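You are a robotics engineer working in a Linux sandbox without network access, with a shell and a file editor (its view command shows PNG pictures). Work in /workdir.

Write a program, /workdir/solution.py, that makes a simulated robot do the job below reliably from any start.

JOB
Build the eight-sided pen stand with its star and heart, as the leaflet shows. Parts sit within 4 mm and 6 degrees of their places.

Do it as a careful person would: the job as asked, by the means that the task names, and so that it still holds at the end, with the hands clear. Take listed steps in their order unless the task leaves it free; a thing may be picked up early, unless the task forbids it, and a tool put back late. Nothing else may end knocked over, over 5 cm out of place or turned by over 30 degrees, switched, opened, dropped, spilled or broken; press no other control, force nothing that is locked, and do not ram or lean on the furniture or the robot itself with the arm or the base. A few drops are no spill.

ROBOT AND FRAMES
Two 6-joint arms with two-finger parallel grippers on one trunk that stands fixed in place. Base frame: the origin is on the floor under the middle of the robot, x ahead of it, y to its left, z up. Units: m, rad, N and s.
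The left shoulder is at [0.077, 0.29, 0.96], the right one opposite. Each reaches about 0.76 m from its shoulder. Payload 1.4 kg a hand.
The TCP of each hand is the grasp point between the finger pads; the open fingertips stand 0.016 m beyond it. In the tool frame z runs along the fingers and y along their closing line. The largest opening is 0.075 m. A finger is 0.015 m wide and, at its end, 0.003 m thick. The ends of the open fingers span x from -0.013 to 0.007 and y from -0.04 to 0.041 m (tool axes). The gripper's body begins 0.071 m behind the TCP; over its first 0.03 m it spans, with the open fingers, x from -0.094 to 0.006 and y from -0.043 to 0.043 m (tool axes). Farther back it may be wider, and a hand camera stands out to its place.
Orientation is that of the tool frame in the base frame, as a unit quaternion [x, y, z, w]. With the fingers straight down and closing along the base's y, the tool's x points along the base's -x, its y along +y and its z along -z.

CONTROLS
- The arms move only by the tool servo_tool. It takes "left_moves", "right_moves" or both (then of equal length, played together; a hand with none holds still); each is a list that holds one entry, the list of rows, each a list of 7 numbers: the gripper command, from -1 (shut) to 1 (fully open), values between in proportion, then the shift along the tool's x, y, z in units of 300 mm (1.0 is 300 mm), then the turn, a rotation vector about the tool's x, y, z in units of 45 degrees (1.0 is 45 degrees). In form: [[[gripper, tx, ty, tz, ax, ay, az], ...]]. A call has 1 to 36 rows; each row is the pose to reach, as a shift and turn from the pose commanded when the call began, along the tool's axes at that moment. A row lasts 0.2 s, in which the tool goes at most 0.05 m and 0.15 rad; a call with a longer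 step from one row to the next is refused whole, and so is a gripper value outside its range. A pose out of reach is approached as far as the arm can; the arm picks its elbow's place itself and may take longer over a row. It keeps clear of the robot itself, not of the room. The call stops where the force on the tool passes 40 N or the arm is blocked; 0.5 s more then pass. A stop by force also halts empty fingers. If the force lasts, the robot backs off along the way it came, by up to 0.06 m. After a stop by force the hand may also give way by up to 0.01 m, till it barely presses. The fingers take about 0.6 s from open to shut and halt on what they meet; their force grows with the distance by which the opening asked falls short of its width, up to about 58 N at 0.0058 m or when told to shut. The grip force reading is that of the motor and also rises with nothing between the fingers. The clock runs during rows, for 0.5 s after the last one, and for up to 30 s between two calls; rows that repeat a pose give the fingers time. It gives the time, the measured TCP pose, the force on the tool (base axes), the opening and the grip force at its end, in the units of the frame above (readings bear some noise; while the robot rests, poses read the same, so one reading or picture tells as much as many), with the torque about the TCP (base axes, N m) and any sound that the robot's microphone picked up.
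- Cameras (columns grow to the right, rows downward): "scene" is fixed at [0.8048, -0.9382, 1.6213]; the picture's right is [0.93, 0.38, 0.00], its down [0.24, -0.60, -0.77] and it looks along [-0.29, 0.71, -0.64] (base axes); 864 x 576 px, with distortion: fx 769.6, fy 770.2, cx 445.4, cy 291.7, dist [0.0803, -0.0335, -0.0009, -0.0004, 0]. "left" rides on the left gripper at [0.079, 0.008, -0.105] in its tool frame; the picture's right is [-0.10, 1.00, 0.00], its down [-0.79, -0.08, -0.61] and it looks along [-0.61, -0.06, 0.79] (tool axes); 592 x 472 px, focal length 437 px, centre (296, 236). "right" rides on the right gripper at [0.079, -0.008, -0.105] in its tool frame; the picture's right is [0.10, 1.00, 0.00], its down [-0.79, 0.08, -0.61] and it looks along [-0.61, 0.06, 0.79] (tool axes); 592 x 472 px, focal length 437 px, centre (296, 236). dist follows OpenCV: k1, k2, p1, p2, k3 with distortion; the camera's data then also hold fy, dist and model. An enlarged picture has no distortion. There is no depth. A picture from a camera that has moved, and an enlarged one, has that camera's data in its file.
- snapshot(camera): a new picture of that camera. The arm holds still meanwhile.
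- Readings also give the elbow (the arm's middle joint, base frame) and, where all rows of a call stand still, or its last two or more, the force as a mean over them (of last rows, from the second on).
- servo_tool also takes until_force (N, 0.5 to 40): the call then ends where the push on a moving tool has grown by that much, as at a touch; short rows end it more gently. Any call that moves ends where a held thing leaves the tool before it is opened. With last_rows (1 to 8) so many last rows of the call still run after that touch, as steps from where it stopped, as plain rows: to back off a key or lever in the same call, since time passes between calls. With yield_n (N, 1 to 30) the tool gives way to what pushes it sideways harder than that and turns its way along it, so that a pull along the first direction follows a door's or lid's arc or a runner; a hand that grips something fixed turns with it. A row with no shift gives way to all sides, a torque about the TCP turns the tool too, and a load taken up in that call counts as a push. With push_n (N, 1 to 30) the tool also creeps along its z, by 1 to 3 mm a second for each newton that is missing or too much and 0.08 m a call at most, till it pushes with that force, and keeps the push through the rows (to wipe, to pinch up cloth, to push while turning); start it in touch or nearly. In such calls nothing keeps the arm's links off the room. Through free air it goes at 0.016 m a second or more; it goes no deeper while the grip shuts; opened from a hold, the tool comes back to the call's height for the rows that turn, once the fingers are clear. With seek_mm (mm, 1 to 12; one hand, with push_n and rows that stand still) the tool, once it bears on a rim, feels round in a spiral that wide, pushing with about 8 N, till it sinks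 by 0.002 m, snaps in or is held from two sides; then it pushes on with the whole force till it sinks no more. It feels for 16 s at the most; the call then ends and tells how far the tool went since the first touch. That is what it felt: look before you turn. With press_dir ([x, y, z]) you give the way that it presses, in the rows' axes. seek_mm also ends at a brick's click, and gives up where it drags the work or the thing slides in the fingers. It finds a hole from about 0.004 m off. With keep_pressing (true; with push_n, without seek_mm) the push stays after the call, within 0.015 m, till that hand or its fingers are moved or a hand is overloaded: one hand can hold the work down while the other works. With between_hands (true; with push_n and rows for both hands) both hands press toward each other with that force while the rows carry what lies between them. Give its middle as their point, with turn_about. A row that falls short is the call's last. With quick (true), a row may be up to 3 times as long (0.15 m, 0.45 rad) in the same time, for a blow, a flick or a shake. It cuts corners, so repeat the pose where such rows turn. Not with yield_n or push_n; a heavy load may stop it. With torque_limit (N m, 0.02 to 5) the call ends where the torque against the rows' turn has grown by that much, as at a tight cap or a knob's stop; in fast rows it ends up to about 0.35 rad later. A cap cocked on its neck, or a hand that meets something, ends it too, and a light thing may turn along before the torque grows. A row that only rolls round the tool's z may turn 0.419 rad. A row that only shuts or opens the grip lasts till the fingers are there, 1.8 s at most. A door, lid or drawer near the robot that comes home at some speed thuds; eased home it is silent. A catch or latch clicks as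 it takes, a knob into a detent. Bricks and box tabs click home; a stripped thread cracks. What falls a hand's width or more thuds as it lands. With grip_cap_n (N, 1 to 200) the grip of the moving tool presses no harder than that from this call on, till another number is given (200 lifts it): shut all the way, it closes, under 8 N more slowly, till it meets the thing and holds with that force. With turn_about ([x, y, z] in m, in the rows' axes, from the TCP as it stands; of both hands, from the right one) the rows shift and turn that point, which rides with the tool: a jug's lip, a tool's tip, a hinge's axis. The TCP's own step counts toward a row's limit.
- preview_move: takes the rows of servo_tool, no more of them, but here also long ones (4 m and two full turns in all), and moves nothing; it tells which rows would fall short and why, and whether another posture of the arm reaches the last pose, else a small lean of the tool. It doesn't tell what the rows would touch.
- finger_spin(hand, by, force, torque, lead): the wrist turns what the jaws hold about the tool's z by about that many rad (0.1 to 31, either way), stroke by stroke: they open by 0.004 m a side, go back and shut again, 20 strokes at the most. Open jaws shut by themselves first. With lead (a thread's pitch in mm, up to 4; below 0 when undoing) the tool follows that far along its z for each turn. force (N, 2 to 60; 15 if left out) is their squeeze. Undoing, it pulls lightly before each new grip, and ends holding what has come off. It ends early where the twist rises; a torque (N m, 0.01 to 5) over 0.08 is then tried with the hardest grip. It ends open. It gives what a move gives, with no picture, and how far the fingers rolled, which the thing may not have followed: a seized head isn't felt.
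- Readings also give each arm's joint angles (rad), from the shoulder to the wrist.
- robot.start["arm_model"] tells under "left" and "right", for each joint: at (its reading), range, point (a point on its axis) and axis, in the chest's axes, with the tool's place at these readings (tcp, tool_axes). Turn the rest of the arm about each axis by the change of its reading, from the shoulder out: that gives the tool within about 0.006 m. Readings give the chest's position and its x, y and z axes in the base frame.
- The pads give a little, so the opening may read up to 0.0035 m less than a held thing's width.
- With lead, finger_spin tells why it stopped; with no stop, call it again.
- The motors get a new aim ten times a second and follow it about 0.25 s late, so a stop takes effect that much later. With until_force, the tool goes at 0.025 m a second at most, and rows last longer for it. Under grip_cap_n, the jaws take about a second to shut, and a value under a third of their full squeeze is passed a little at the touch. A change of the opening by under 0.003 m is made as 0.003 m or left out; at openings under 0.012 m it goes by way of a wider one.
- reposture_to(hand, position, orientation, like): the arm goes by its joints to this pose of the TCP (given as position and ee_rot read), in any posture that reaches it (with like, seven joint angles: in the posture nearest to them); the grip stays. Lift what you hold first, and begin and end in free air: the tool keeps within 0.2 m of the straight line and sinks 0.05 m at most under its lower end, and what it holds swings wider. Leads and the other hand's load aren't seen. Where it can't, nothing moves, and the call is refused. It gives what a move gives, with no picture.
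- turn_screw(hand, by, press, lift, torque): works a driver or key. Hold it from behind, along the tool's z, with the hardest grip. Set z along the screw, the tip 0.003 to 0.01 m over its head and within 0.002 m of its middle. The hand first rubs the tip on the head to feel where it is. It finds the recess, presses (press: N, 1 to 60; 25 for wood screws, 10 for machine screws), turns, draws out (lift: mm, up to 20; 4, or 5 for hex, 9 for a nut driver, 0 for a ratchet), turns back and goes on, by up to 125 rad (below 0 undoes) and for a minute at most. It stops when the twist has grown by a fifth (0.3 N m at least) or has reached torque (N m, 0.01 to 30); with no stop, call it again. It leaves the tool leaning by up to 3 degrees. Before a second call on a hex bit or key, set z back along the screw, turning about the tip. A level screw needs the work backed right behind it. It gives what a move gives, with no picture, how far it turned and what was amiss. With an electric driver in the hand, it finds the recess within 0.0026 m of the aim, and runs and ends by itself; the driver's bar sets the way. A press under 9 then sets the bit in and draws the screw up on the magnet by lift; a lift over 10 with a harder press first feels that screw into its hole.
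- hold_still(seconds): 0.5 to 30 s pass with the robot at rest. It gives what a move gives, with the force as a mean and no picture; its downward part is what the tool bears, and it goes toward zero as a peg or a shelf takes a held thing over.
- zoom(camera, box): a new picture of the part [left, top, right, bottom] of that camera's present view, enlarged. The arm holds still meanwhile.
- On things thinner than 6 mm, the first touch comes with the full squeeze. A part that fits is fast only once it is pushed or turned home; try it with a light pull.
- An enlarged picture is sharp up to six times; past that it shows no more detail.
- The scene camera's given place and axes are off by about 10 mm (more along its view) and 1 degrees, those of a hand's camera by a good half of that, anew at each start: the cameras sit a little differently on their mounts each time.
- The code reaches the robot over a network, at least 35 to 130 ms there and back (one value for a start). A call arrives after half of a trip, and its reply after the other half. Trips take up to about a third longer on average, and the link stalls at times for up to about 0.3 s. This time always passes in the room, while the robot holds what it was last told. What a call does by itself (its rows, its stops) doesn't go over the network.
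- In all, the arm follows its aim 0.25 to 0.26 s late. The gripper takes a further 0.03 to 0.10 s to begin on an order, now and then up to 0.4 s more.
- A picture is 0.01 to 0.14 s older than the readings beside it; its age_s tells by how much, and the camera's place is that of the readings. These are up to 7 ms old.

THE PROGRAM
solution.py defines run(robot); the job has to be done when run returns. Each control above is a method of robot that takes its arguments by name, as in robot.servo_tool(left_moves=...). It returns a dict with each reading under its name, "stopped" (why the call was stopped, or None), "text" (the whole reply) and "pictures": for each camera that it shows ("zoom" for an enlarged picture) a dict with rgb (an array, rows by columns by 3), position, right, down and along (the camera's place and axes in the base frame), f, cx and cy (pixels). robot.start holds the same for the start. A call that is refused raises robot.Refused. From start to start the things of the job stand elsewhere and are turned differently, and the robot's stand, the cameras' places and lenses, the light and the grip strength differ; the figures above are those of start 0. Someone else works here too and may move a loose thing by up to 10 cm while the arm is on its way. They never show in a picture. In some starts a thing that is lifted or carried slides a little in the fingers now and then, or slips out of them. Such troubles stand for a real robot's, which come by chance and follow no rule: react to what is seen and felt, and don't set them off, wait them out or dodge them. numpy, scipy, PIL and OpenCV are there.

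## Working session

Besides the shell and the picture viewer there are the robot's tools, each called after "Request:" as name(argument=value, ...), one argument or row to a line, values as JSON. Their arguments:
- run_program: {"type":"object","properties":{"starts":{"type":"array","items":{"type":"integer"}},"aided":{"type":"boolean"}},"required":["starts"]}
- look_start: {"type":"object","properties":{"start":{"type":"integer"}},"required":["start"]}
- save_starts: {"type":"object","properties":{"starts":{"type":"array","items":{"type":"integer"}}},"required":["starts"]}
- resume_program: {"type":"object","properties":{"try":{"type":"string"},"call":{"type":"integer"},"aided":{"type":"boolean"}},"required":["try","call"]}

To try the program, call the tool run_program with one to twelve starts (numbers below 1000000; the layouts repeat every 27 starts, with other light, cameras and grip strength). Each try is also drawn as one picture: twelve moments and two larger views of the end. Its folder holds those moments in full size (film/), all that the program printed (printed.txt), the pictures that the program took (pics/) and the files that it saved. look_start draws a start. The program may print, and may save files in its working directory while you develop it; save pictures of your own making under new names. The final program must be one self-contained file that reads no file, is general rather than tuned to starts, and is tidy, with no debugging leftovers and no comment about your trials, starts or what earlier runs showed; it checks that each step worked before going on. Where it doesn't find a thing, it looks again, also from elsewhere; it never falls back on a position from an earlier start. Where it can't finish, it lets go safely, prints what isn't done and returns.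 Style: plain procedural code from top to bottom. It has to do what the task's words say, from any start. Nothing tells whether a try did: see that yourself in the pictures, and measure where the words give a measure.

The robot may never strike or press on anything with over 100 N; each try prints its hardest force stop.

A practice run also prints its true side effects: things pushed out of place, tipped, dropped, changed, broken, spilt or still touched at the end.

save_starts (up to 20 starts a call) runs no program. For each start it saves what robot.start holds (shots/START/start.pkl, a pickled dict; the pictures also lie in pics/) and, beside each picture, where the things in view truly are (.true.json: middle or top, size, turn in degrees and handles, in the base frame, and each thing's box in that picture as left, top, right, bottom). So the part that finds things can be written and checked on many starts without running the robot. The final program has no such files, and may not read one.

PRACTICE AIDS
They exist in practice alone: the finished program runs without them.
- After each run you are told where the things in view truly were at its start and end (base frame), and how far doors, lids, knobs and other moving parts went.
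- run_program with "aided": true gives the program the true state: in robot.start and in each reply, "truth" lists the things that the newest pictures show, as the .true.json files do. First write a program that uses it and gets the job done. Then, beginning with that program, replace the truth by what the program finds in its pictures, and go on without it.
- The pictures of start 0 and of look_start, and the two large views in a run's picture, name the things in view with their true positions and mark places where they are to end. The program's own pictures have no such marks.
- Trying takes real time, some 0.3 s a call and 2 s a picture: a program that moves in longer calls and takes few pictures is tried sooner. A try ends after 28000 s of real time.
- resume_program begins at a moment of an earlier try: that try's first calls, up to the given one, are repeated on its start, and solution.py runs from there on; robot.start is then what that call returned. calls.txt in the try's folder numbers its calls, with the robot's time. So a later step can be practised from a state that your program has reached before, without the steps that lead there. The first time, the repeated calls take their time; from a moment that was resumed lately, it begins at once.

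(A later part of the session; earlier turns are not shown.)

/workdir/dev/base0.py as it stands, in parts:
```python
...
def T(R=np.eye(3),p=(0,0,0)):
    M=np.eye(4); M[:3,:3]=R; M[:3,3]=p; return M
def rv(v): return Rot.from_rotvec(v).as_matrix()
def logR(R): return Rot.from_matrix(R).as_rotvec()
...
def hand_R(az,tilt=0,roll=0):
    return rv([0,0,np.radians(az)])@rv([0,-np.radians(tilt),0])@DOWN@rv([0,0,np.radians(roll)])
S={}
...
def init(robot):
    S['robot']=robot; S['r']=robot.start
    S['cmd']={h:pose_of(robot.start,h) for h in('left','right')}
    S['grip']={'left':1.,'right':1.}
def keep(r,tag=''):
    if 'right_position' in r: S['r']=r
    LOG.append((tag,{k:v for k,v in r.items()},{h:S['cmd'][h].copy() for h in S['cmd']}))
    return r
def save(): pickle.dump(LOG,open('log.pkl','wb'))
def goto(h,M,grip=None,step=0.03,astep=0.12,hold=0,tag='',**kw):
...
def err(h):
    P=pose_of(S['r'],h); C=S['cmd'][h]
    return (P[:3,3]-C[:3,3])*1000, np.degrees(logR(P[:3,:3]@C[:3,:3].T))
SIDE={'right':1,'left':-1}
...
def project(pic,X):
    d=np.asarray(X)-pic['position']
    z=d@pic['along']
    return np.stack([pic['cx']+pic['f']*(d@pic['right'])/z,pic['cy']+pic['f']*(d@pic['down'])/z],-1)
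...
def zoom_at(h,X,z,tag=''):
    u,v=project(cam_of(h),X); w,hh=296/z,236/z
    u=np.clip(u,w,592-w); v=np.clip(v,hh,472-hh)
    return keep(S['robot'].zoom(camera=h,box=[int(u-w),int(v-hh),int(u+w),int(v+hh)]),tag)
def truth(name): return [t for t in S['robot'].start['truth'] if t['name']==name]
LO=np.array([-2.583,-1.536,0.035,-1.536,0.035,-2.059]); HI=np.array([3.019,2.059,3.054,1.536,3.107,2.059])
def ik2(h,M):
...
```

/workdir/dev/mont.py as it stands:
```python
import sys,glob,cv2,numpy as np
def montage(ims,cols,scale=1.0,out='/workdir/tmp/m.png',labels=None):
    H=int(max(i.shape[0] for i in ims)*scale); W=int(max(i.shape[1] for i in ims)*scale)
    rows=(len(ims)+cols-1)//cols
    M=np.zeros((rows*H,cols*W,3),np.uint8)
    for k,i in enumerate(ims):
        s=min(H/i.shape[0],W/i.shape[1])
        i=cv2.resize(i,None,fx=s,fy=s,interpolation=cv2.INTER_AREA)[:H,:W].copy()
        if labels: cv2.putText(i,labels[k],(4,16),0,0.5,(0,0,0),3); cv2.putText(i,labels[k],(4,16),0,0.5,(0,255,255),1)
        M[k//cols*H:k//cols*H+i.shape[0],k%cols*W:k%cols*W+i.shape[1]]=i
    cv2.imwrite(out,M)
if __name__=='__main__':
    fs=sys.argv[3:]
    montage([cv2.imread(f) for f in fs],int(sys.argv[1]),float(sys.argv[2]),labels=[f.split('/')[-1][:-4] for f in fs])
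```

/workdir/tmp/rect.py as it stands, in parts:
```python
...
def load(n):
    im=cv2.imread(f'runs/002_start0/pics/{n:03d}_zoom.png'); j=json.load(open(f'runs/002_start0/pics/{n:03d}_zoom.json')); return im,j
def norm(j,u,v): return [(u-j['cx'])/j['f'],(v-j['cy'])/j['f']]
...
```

View /workdir/tmp/m.png

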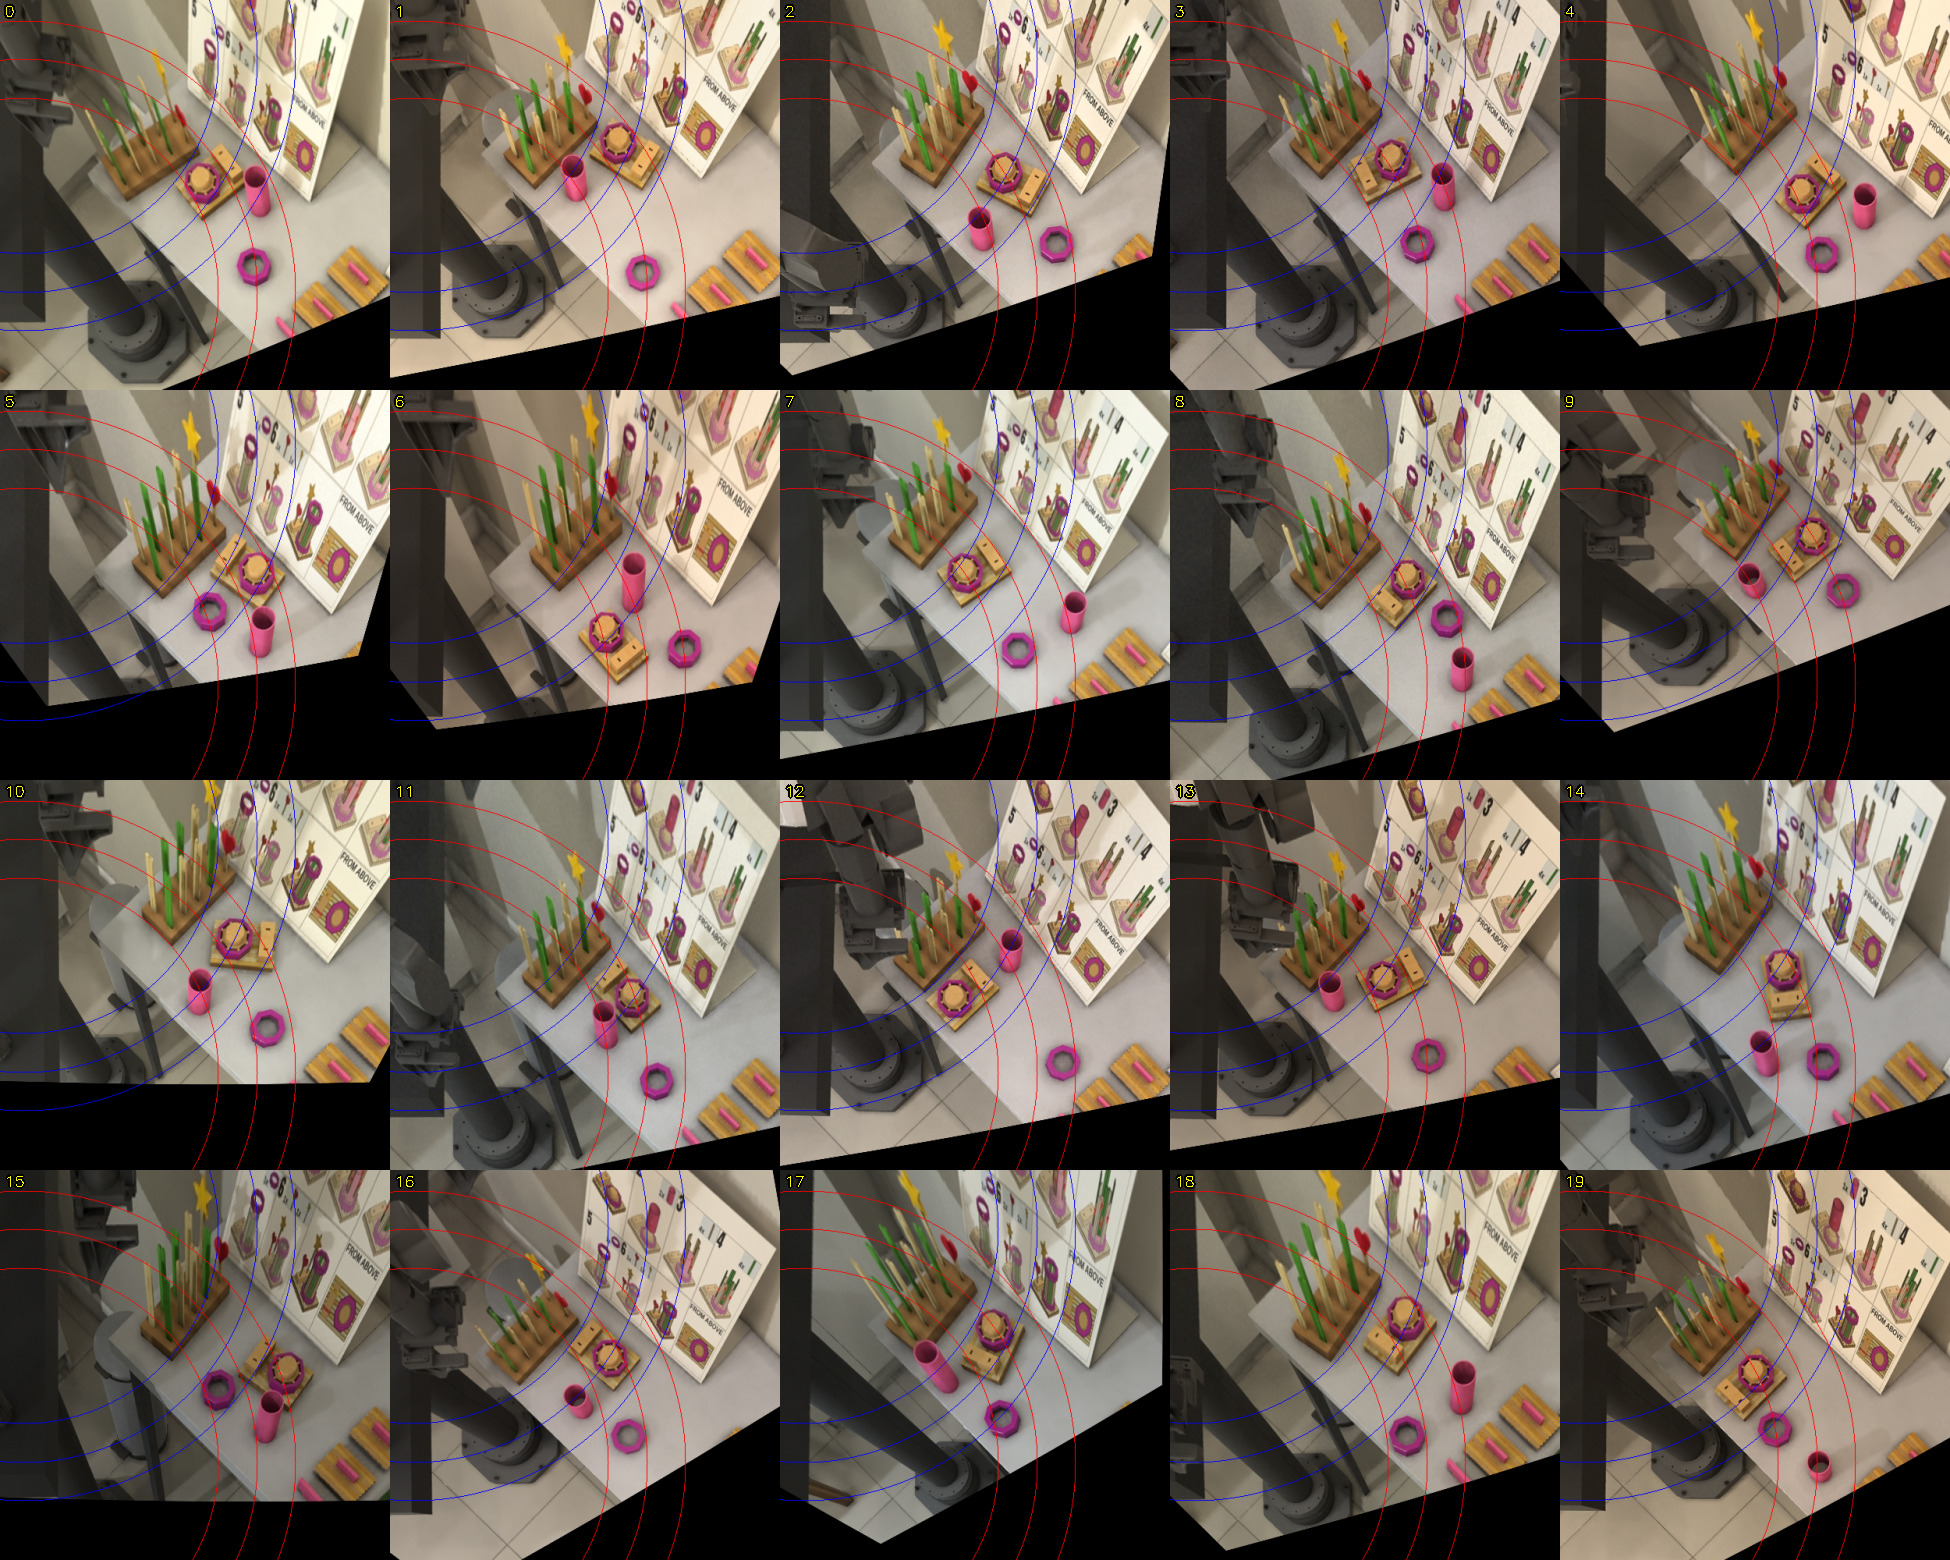

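```bash
cd /workdir
python3 - <<'E'
import pickle
L=pickle.load(open('runs/005_start19/log.pkl','rb'))
print([l for l in L[1][1]['text'].split('\n') if not l.startswith(('left_','right_','chest'))])
E
cat dev/base0.py > solution.py; cat >> solution.py <<'E'
def ok(h,M,m=0.01):
    q,s=ik2(h,M); return s>m and (q>LO+0.05).all() and (q<HI-0.05).all()
def aim(h,X,az,tilt,dist,row=-15,roll=0):
    R=hand_R(az,tilt,roll); a=np.radians(37.7+row)
    d=R@[-np.sin(a),0,np.cos(a)]
    return T(R,X-d*dist-R@[0.079,0,-0.105])
def far(h,M):
    C=S['cmd'][h]; n=int(np.ceil(max(np.linalg.norm(M[:3,3]-C[:3,3])/0.8,np.linalg.norm(logR(C[:3,:3].T@M[:3,:3]))/3)))
    goto(h,M)
def run(robot):
    init(robot)
    rng=np.random.default_rng(1)
    b=truth('pen stand base')[0]; c=np.array(b['centre'])
    hc=np.array(truth('stave holder')[0]['centre'])
    sc=robot.start['pictures']['scene']
    def scene_zoom(X,w,tag):
        u,v=project(sc,X); keep(robot.zoom(camera='scene',box=[int(u-w),int(v-w*2/3),int(u+w),int(v+w*2/3)]),tag)
    park={'left':T(hand_R(0,20),[0.33,0.33,1.05]),'right':T(hand_R(0,20),[0.33,-0.38,1.05])}
    for h in park: goto(h,park[h])
    scene_zoom(hc+[0,0,0.04],80,'s_holder'); scene_zoom(c,60,'s_base'); scene_zoom(np.array(truth('card liner')[0]['centre']),48,'s_liner');scene_zoom(np.array(truth('eight-sided rim')[0]['centre']),48,'s_rim')
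    for h in('left','right'):
        n=0
        while n<26:
            X=(c,hc)[n%2]; rad=np.degrees(np.arctan2(X[1]+0.3*SIDE[h],X[0]-0.06))
            tilt=rng.uniform(0,48)
            M=aim(h,X,rad+rng.uniform(-45,45),tilt,rng.uniform(0.24,0.36),-rng.uniform(8,16),rng.uniform(-50,50)*(tilt<20))
            cam=M[:3,3]+M[:3,:3]@[0.079,0,-0.105]
            if not ok(h,M) or M[2,3]<0.905 or cam[2]<0.92 or np.hypot(M[0,3]-0.06,M[1,3]+0.3*SIDE[h])<0.26 or M[0,3]<0.22: continue
            if not all(ok(h,T(S['cmd'][h][:3,:3]@rv(logR(S['cmd'][h][:3,:3].T@M[:3,:3])*t),S['cmd'][h][:3,3]*(1-t)+t*M[:3,3]),0.005) for t in(0.25,0.5,0.75)): continue
            goto(h,M,hold=1); n+=1
            if np.abs(err(h)[0]).max()>15: print('short',S['r']['text'][-300:])
            keep(robot.snapshot(camera=h),'cal_'+h)
        goto(h,park[h])
    # hand pictures
    goto('left',T(hand_R(-10,45),[0.42,0.10,1.0]),grip=-0.7)
    X=np.array([0.37,0.10,1.06])
    M=aim('right',X,70,50,0.36,-10); print(ok('right',M),M[:3,3]); goto('right',M)
    keep(robot.snapshot(camera='right'),'hand')
    scene_zoom(X,130,'hand')
    goto('left',T(hand_R(-80,0),[0.36,0.10,0.99])); keep(robot.snapshot(camera='right'),'hand'); scene_zoom(X,130,'hand')
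    goto('left',park['left'])
    st=np.array(truth('card star')[0]['centre'])
    M=aim('right',st+[0.02,-0.02,0],42,35,0.40,-5); print(ok('right',M),M[:3,3]); goto('right',M)
    keep(robot.snapshot(camera='right'),'star'); zoom_at('right',st+[0.02,-0.02,0.01],2.2,'star'); zoom_at('right',hc+[0,0,0.04],1.5,'star')
    goto('right',park['right'])
    save()
E
```

```text
['clock: 2.7', 'right hand out of reach, approached as far as the arm can: row 2 (row 2: joint 4 at its end (1 is at the shoulder); short by 0.01 m and 0.0 rad)', "right joints allow a turn about the tool's z of: [2.094, -2.094]"]
```

Request:
run_program(
  starts=[12],
  aided=true,
)

```text
start 12: the program ran to its end; ended at 153 s after 125 calls; force stops 0; side effects: none; picture: runs/006_start12/film.png
truly, at the start (base frame, m): pen stand base middle [0.467, -0.109, 0.76], turned -135.0 degrees; card liner middle [0.583, -0.016, 0.776], turned 145.0 degrees; eight-sided rim middle [0.723, -0.273, 0.749], turned -109.0 degrees; card star middle [0.45, 0.111, 0.814], turned -42.0 degrees; card heart middle [0.493, 0.069, 0.784], turned -42.0 degrees; plain stave middle [0.325, -0.032, 0.803], turned -42.0 degrees; green stave middle [0.356, 0.003, 0.803], turned -42.0 degrees; plain stave middle [0.396, -0.033, 0.803], turned -42.0 degrees; green stave middle [0.365, -0.068, 0.803], turned -42.0 degrees; plain stave middle [0.427, 0.001, 0.803], turned -42.0 degrees; green stave middle [0.387, 0.037, 0.803], turned -42.0 degrees; plain stave middle [0.418, 0.071, 0.803], turned -42.0 degrees; green stave middle [0.458, 0.035, 0.803], turned -42.0 degrees; stave holder middle [0.405, 0.017, 0.75], turned -42.0 degrees; pen stand leaflet middle [0.723, 0.098, 0.873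], turned -50.0 degrees
truly, at the end (base frame, m): pen stand base middle [0.467, -0.109, 0.76], turned -135.0 degrees; card liner middle [0.583, -0.016, 0.776], turned 145.0 degrees; eight-sided rim middle [0.723, -0.273, 0.749], turned -109.0 degrees; card star middle [0.45, 0.111, 0.814], turned -42.0 degrees; card heart middle [0.493, 0.069, 0.784], turned -42.0 degrees; plain stave middle [0.325, -0.032, 0.803], turned -42.0 degrees; green stave middle [0.356, 0.003, 0.803], turned -42.0 degrees; plain stave middle [0.396, -0.033, 0.803], turned -42.0 degrees; green stave middle [0.365, -0.068, 0.803], turned -42.0 degrees; plain stave middle [0.427, 0.001, 0.803], turned -42.0 degrees; green stave middle [0.387, 0.037, 0.803], turned -42.0 degrees; plain stave middle [0.418, 0.071, 0.803], turned -42.0 degrees; green stave middle [0.458, 0.035, 0.803], turned -42.0 degrees; stave holder middle [0.405, 0.017, 0.75], turned -42.0 degrees
True [ 0.2946 -0.1072  1.1297]
True [ 0.2878 -0.073   0.9251]
```

```bash
cd /workdir; D=$(ls -d runs/* | tail -1); python3 dev/mont.py 3 0.75 $(ls $D/pics/*.png | tail -7) $(ls $D/pics/*zoom.png | head -2)
```

```text
(no output)
```

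View /workdir/tmp/m.png

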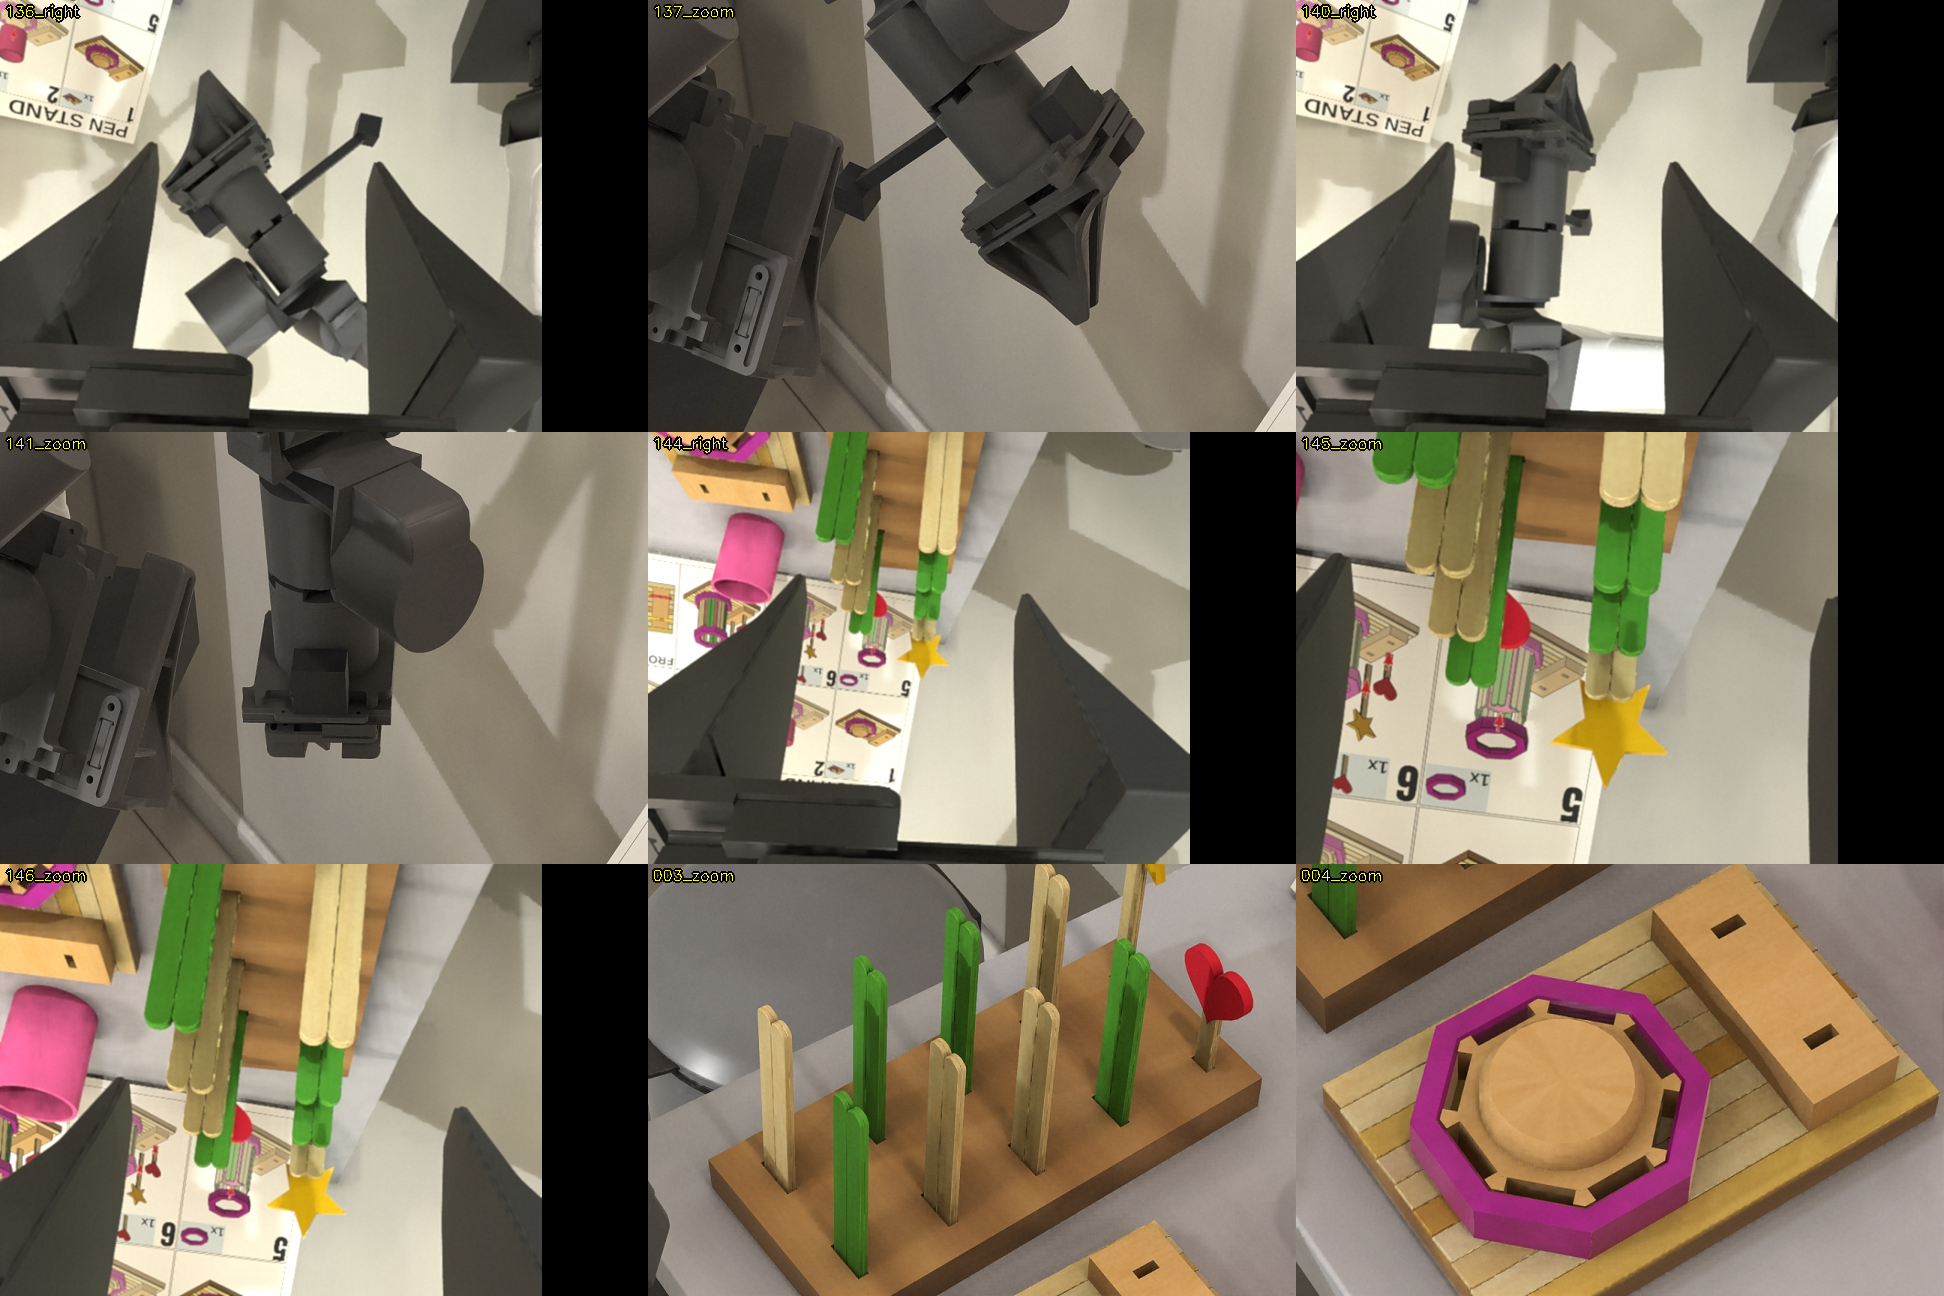

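```bash
cd /workdir; ls; ls dev runs tmp; cat dev/base0.py
```

```text
dev
pics
runs
shots
solution.py
start0
tmp
dev:
base0.py
geo1.py
geo2.py
geo3.py
kin.py
mont.py

runs:
002_start0
003_start12
004_start12
005_start19
006_start12

tmp:
a.png
b.png
g.pkl
leaflet.png
m.png
rect.py
import numpy as np, pickle, time
from scipy.spatial.transform import Rotation as Rot
np.set_printoptions(precision=4,suppress=True,linewidth=200)
def T(R=np.eye(3),p=(0,0,0)):
    M=np.eye(4); M[:3,:3]=R; M[:3,3]=p; return M
def rv(v): return Rot.from_rotvec(v).as_matrix()
def logR(R): return Rot.from_matrix(R).as_rotvec()
def pose_of(r,h): return T(Rot.from_quat(r[h+'_ee_rot']).as_matrix(), r[h+'_position'])
DOWN=np.diag([-1.,1,-1])
def hand_R(az,tilt=0,roll=0):
    return rv([0,0,np.radians(az)])@rv([0,-np.radians(tilt),0])@DOWN@rv([0,0,np.radians(roll)])
S={}
LOG=[]
def init(robot):
    S['robot']=robot; S['r']=robot.start
    S['cmd']={h:pose_of(robot.start,h) for h in('left','right')}
    S['grip']={'left':1.,'right':1.}
def keep(r,tag=''):
    if 'right_position' in r: S['r']=r
    LOG.append((tag,{k:v for k,v in r.items()},{h:S['cmd'][h].copy() for h in S['cmd']}))
    return r
def save(): pickle.dump(LOG,open('log.pkl','wb'))
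def goto(h,M,grip=None,step=0.03,astep=0.12,hold=0,tag='',**kw):
    if grip is not None: S['grip'][h]=grip
    C=S['cmd'][h]
    D=np.linalg.inv(C)@M; w=logR(D[:3,:3])
    n=max(1,int(np.ceil(max(np.linalg.norm(D[:3,3])/step,np.linalg.norm(w)/astep))))
    assert n+hold<=36
    rows=[[S['grip'][h],*(D[:3,3]*min(1,k/n)/0.3),*(w*min(1,k/n)/(np.pi/4))] for k in range(1,n+1+hold)]
    r=S['robot'].servo_tool(**{h+'_moves':[[list(map(float,x)) for x in rows]]},**kw)
    S['cmd'][h]=M.copy()
    if r['stopped']: print('STOPPED',r['stopped'])
    return keep(r,tag)
def err(h):
    P=pose_of(S['r'],h); C=S['cmd'][h]
    return (P[:3,3]-C[:3,3])*1000, np.degrees(logR(P[:3,:3]@C[:3,:3].T))
SIDE={'right':1,'left':-1}
def Rx(a): c,s=np.cos(a),np.sin(a); return np.array([[1,0,0],[0,c,-s],[0,s,c]])
def Ry(a): c,s=np.cos(a),np.sin(a); return np.array([[c,0,s],[0,1,0],[-s,0,c]])
def Rz(a): c,s=np.cos(a),np.sin(a); return np.array([[c,-s,0],[s,c,0],[0,0,1]])
def fk(h,q):
    s=SIDE[h]
    return (T(Rz(s*q[0]),[0.06,-0.3*s,0.96])@T(Ry(q[1]),[0.02,0,0])@T(Ry(q[2]),[0,0,0.264])@T(Ry(q[3]),[-0.06,0,0.245])
        @T(Rx(-s*(q[4]-np.pi/2))if False else Rx(s*(q[4]-np.pi/2)),[0,0,0.074])@T(Rz(s*q[5]))@T(p=[0.044,0,0.1663]))
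def q6(r,h): q=r[h+'_joint angles']; return np.array([q[0],q[1],q[3],q[4],q[5],q[6]])
def ik(h,M,q0):
    q=np.array(q0,float)
    def e(q):
        F=fk(h,q); return np.r_[F[:3,3]-M[:3,3],0.2*logR(F[:3,:3]@M[:3,:3].T)]
    for it in range(30):
        r=e(q)
        if np.abs(r).max()<1e-7: break
        J=np.array([(e(q+1e-6*d)-r)/1e-6 for d in np.eye(6)]).T
        dq=-np.linalg.solve(J.T@J+1e-8*np.eye(6),J.T@r); q+=dq*min(1,0.3/np.abs(dq).max())
    return q
def play(h,Ms,grip=None,tag='',**kw):
    if grip is not None: S['grip'][h]=grip
    Ci=np.linalg.inv(S['cmd'][h]); rows=[]
    for M in Ms:
        D=Ci@M; rows.append([float(x) for x in (S['grip'][h],*(D[:3,3]/0.3),*(logR(D[:3,:3])/(np.pi/4)))])
    r=S['robot'].servo_tool(**{h+'_moves':[rows]},**kw)
    S['cmd'][h]=Ms[-1].copy()
    if r['stopped']: print('STOPPED',r['stopped'])
    return keep(r,tag)
def jerr(h):
    q=q6(S['r'],h); qc=ik(h,S['cmd'][h],q); qm=ik(h,pose_of(S['r'],h),q)
    return np.round((qm-qc)*1000,1)
def project(pic,X):
    d=np.asarray(X)-pic['position']
    z=d@pic['along']
    return np.stack([pic['cx']+pic['f']*(d@pic['right'])/z,pic['cy']+pic['f']*(d@pic['down'])/z],-1)
def cam_of(h):
    P=pose_of(S['r'],h); s=SIDE[h]
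    R=np.array([[0.10*s,1,0],[-0.79,0.08*s,-0.61],[-0.61,0.06*s,0.79]]).T
    u,_,vt=np.linalg.svd(R); R=P[:3,:3]@u@vt
    return dict(position=P[:3,:3]@[0.079,-0.008*s,-0.105]+P[:3,3],right=R[:,0],down=R[:,1],along=R[:,2],f=437.1,cx=296,cy=236)
def zoom_at(h,X,z,tag=''):
    u,v=project(cam_of(h),X); w,hh=296/z,236/z
    u=np.clip(u,w,592-w); v=np.clip(v,hh,472-hh)
    return keep(S['robot'].zoom(camera=h,box=[int(u-w),int(v-hh),int(u+w),int(v+hh)]),tag)
def truth(name): return [t for t in S['robot'].start['truth'] if t['name']==name]
LO=np.array([-2.583,-1.536,0.035,-1.536,0.035,-2.059]); HI=np.array([3.019,2.059,3.054,1.536,3.107,2.059])
def ik2(h,M):
    s=SIDE[h]; R=M[:3,:3]
    W=M[:3,3]-R@[0.044,0,0.1663]-[0.06,-0.3*s,0.96]
    az=np.arctan2(W[1],W[0]); A=Rz(-az)@R
    b=np.arcsin(np.clip(-A[1,2],-1,1)); pitch=np.arctan2(A[0,2],A[2,2])%(2*np.pi); roll=np.arctan2(A[1,0],A[1,1])
    r=np.hypot(W[0],W[1])-0.02-0.074*np.sin(pitch); z=W[2]-0.074*np.cos(pitch)
    l1,l2,k=0.264,np.hypot(0.245,0.06),np.arctan2(0.06,0.245)
    c=(r*r+z*z-l1*l1-l2*l2)/(2*l1*l2)
    e=np.arccos(np.clip(c,-1,1))
    q2=np.arctan2(r,z)-np.arctan2(l2*np.sin(e),l1+l2*np.cos(e))
    return np.array([s*az,q2,e+k,pitch-q2-e-k,np.pi/2+s*b,s*roll]), l1+l2-np.hypot(r,z)
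```

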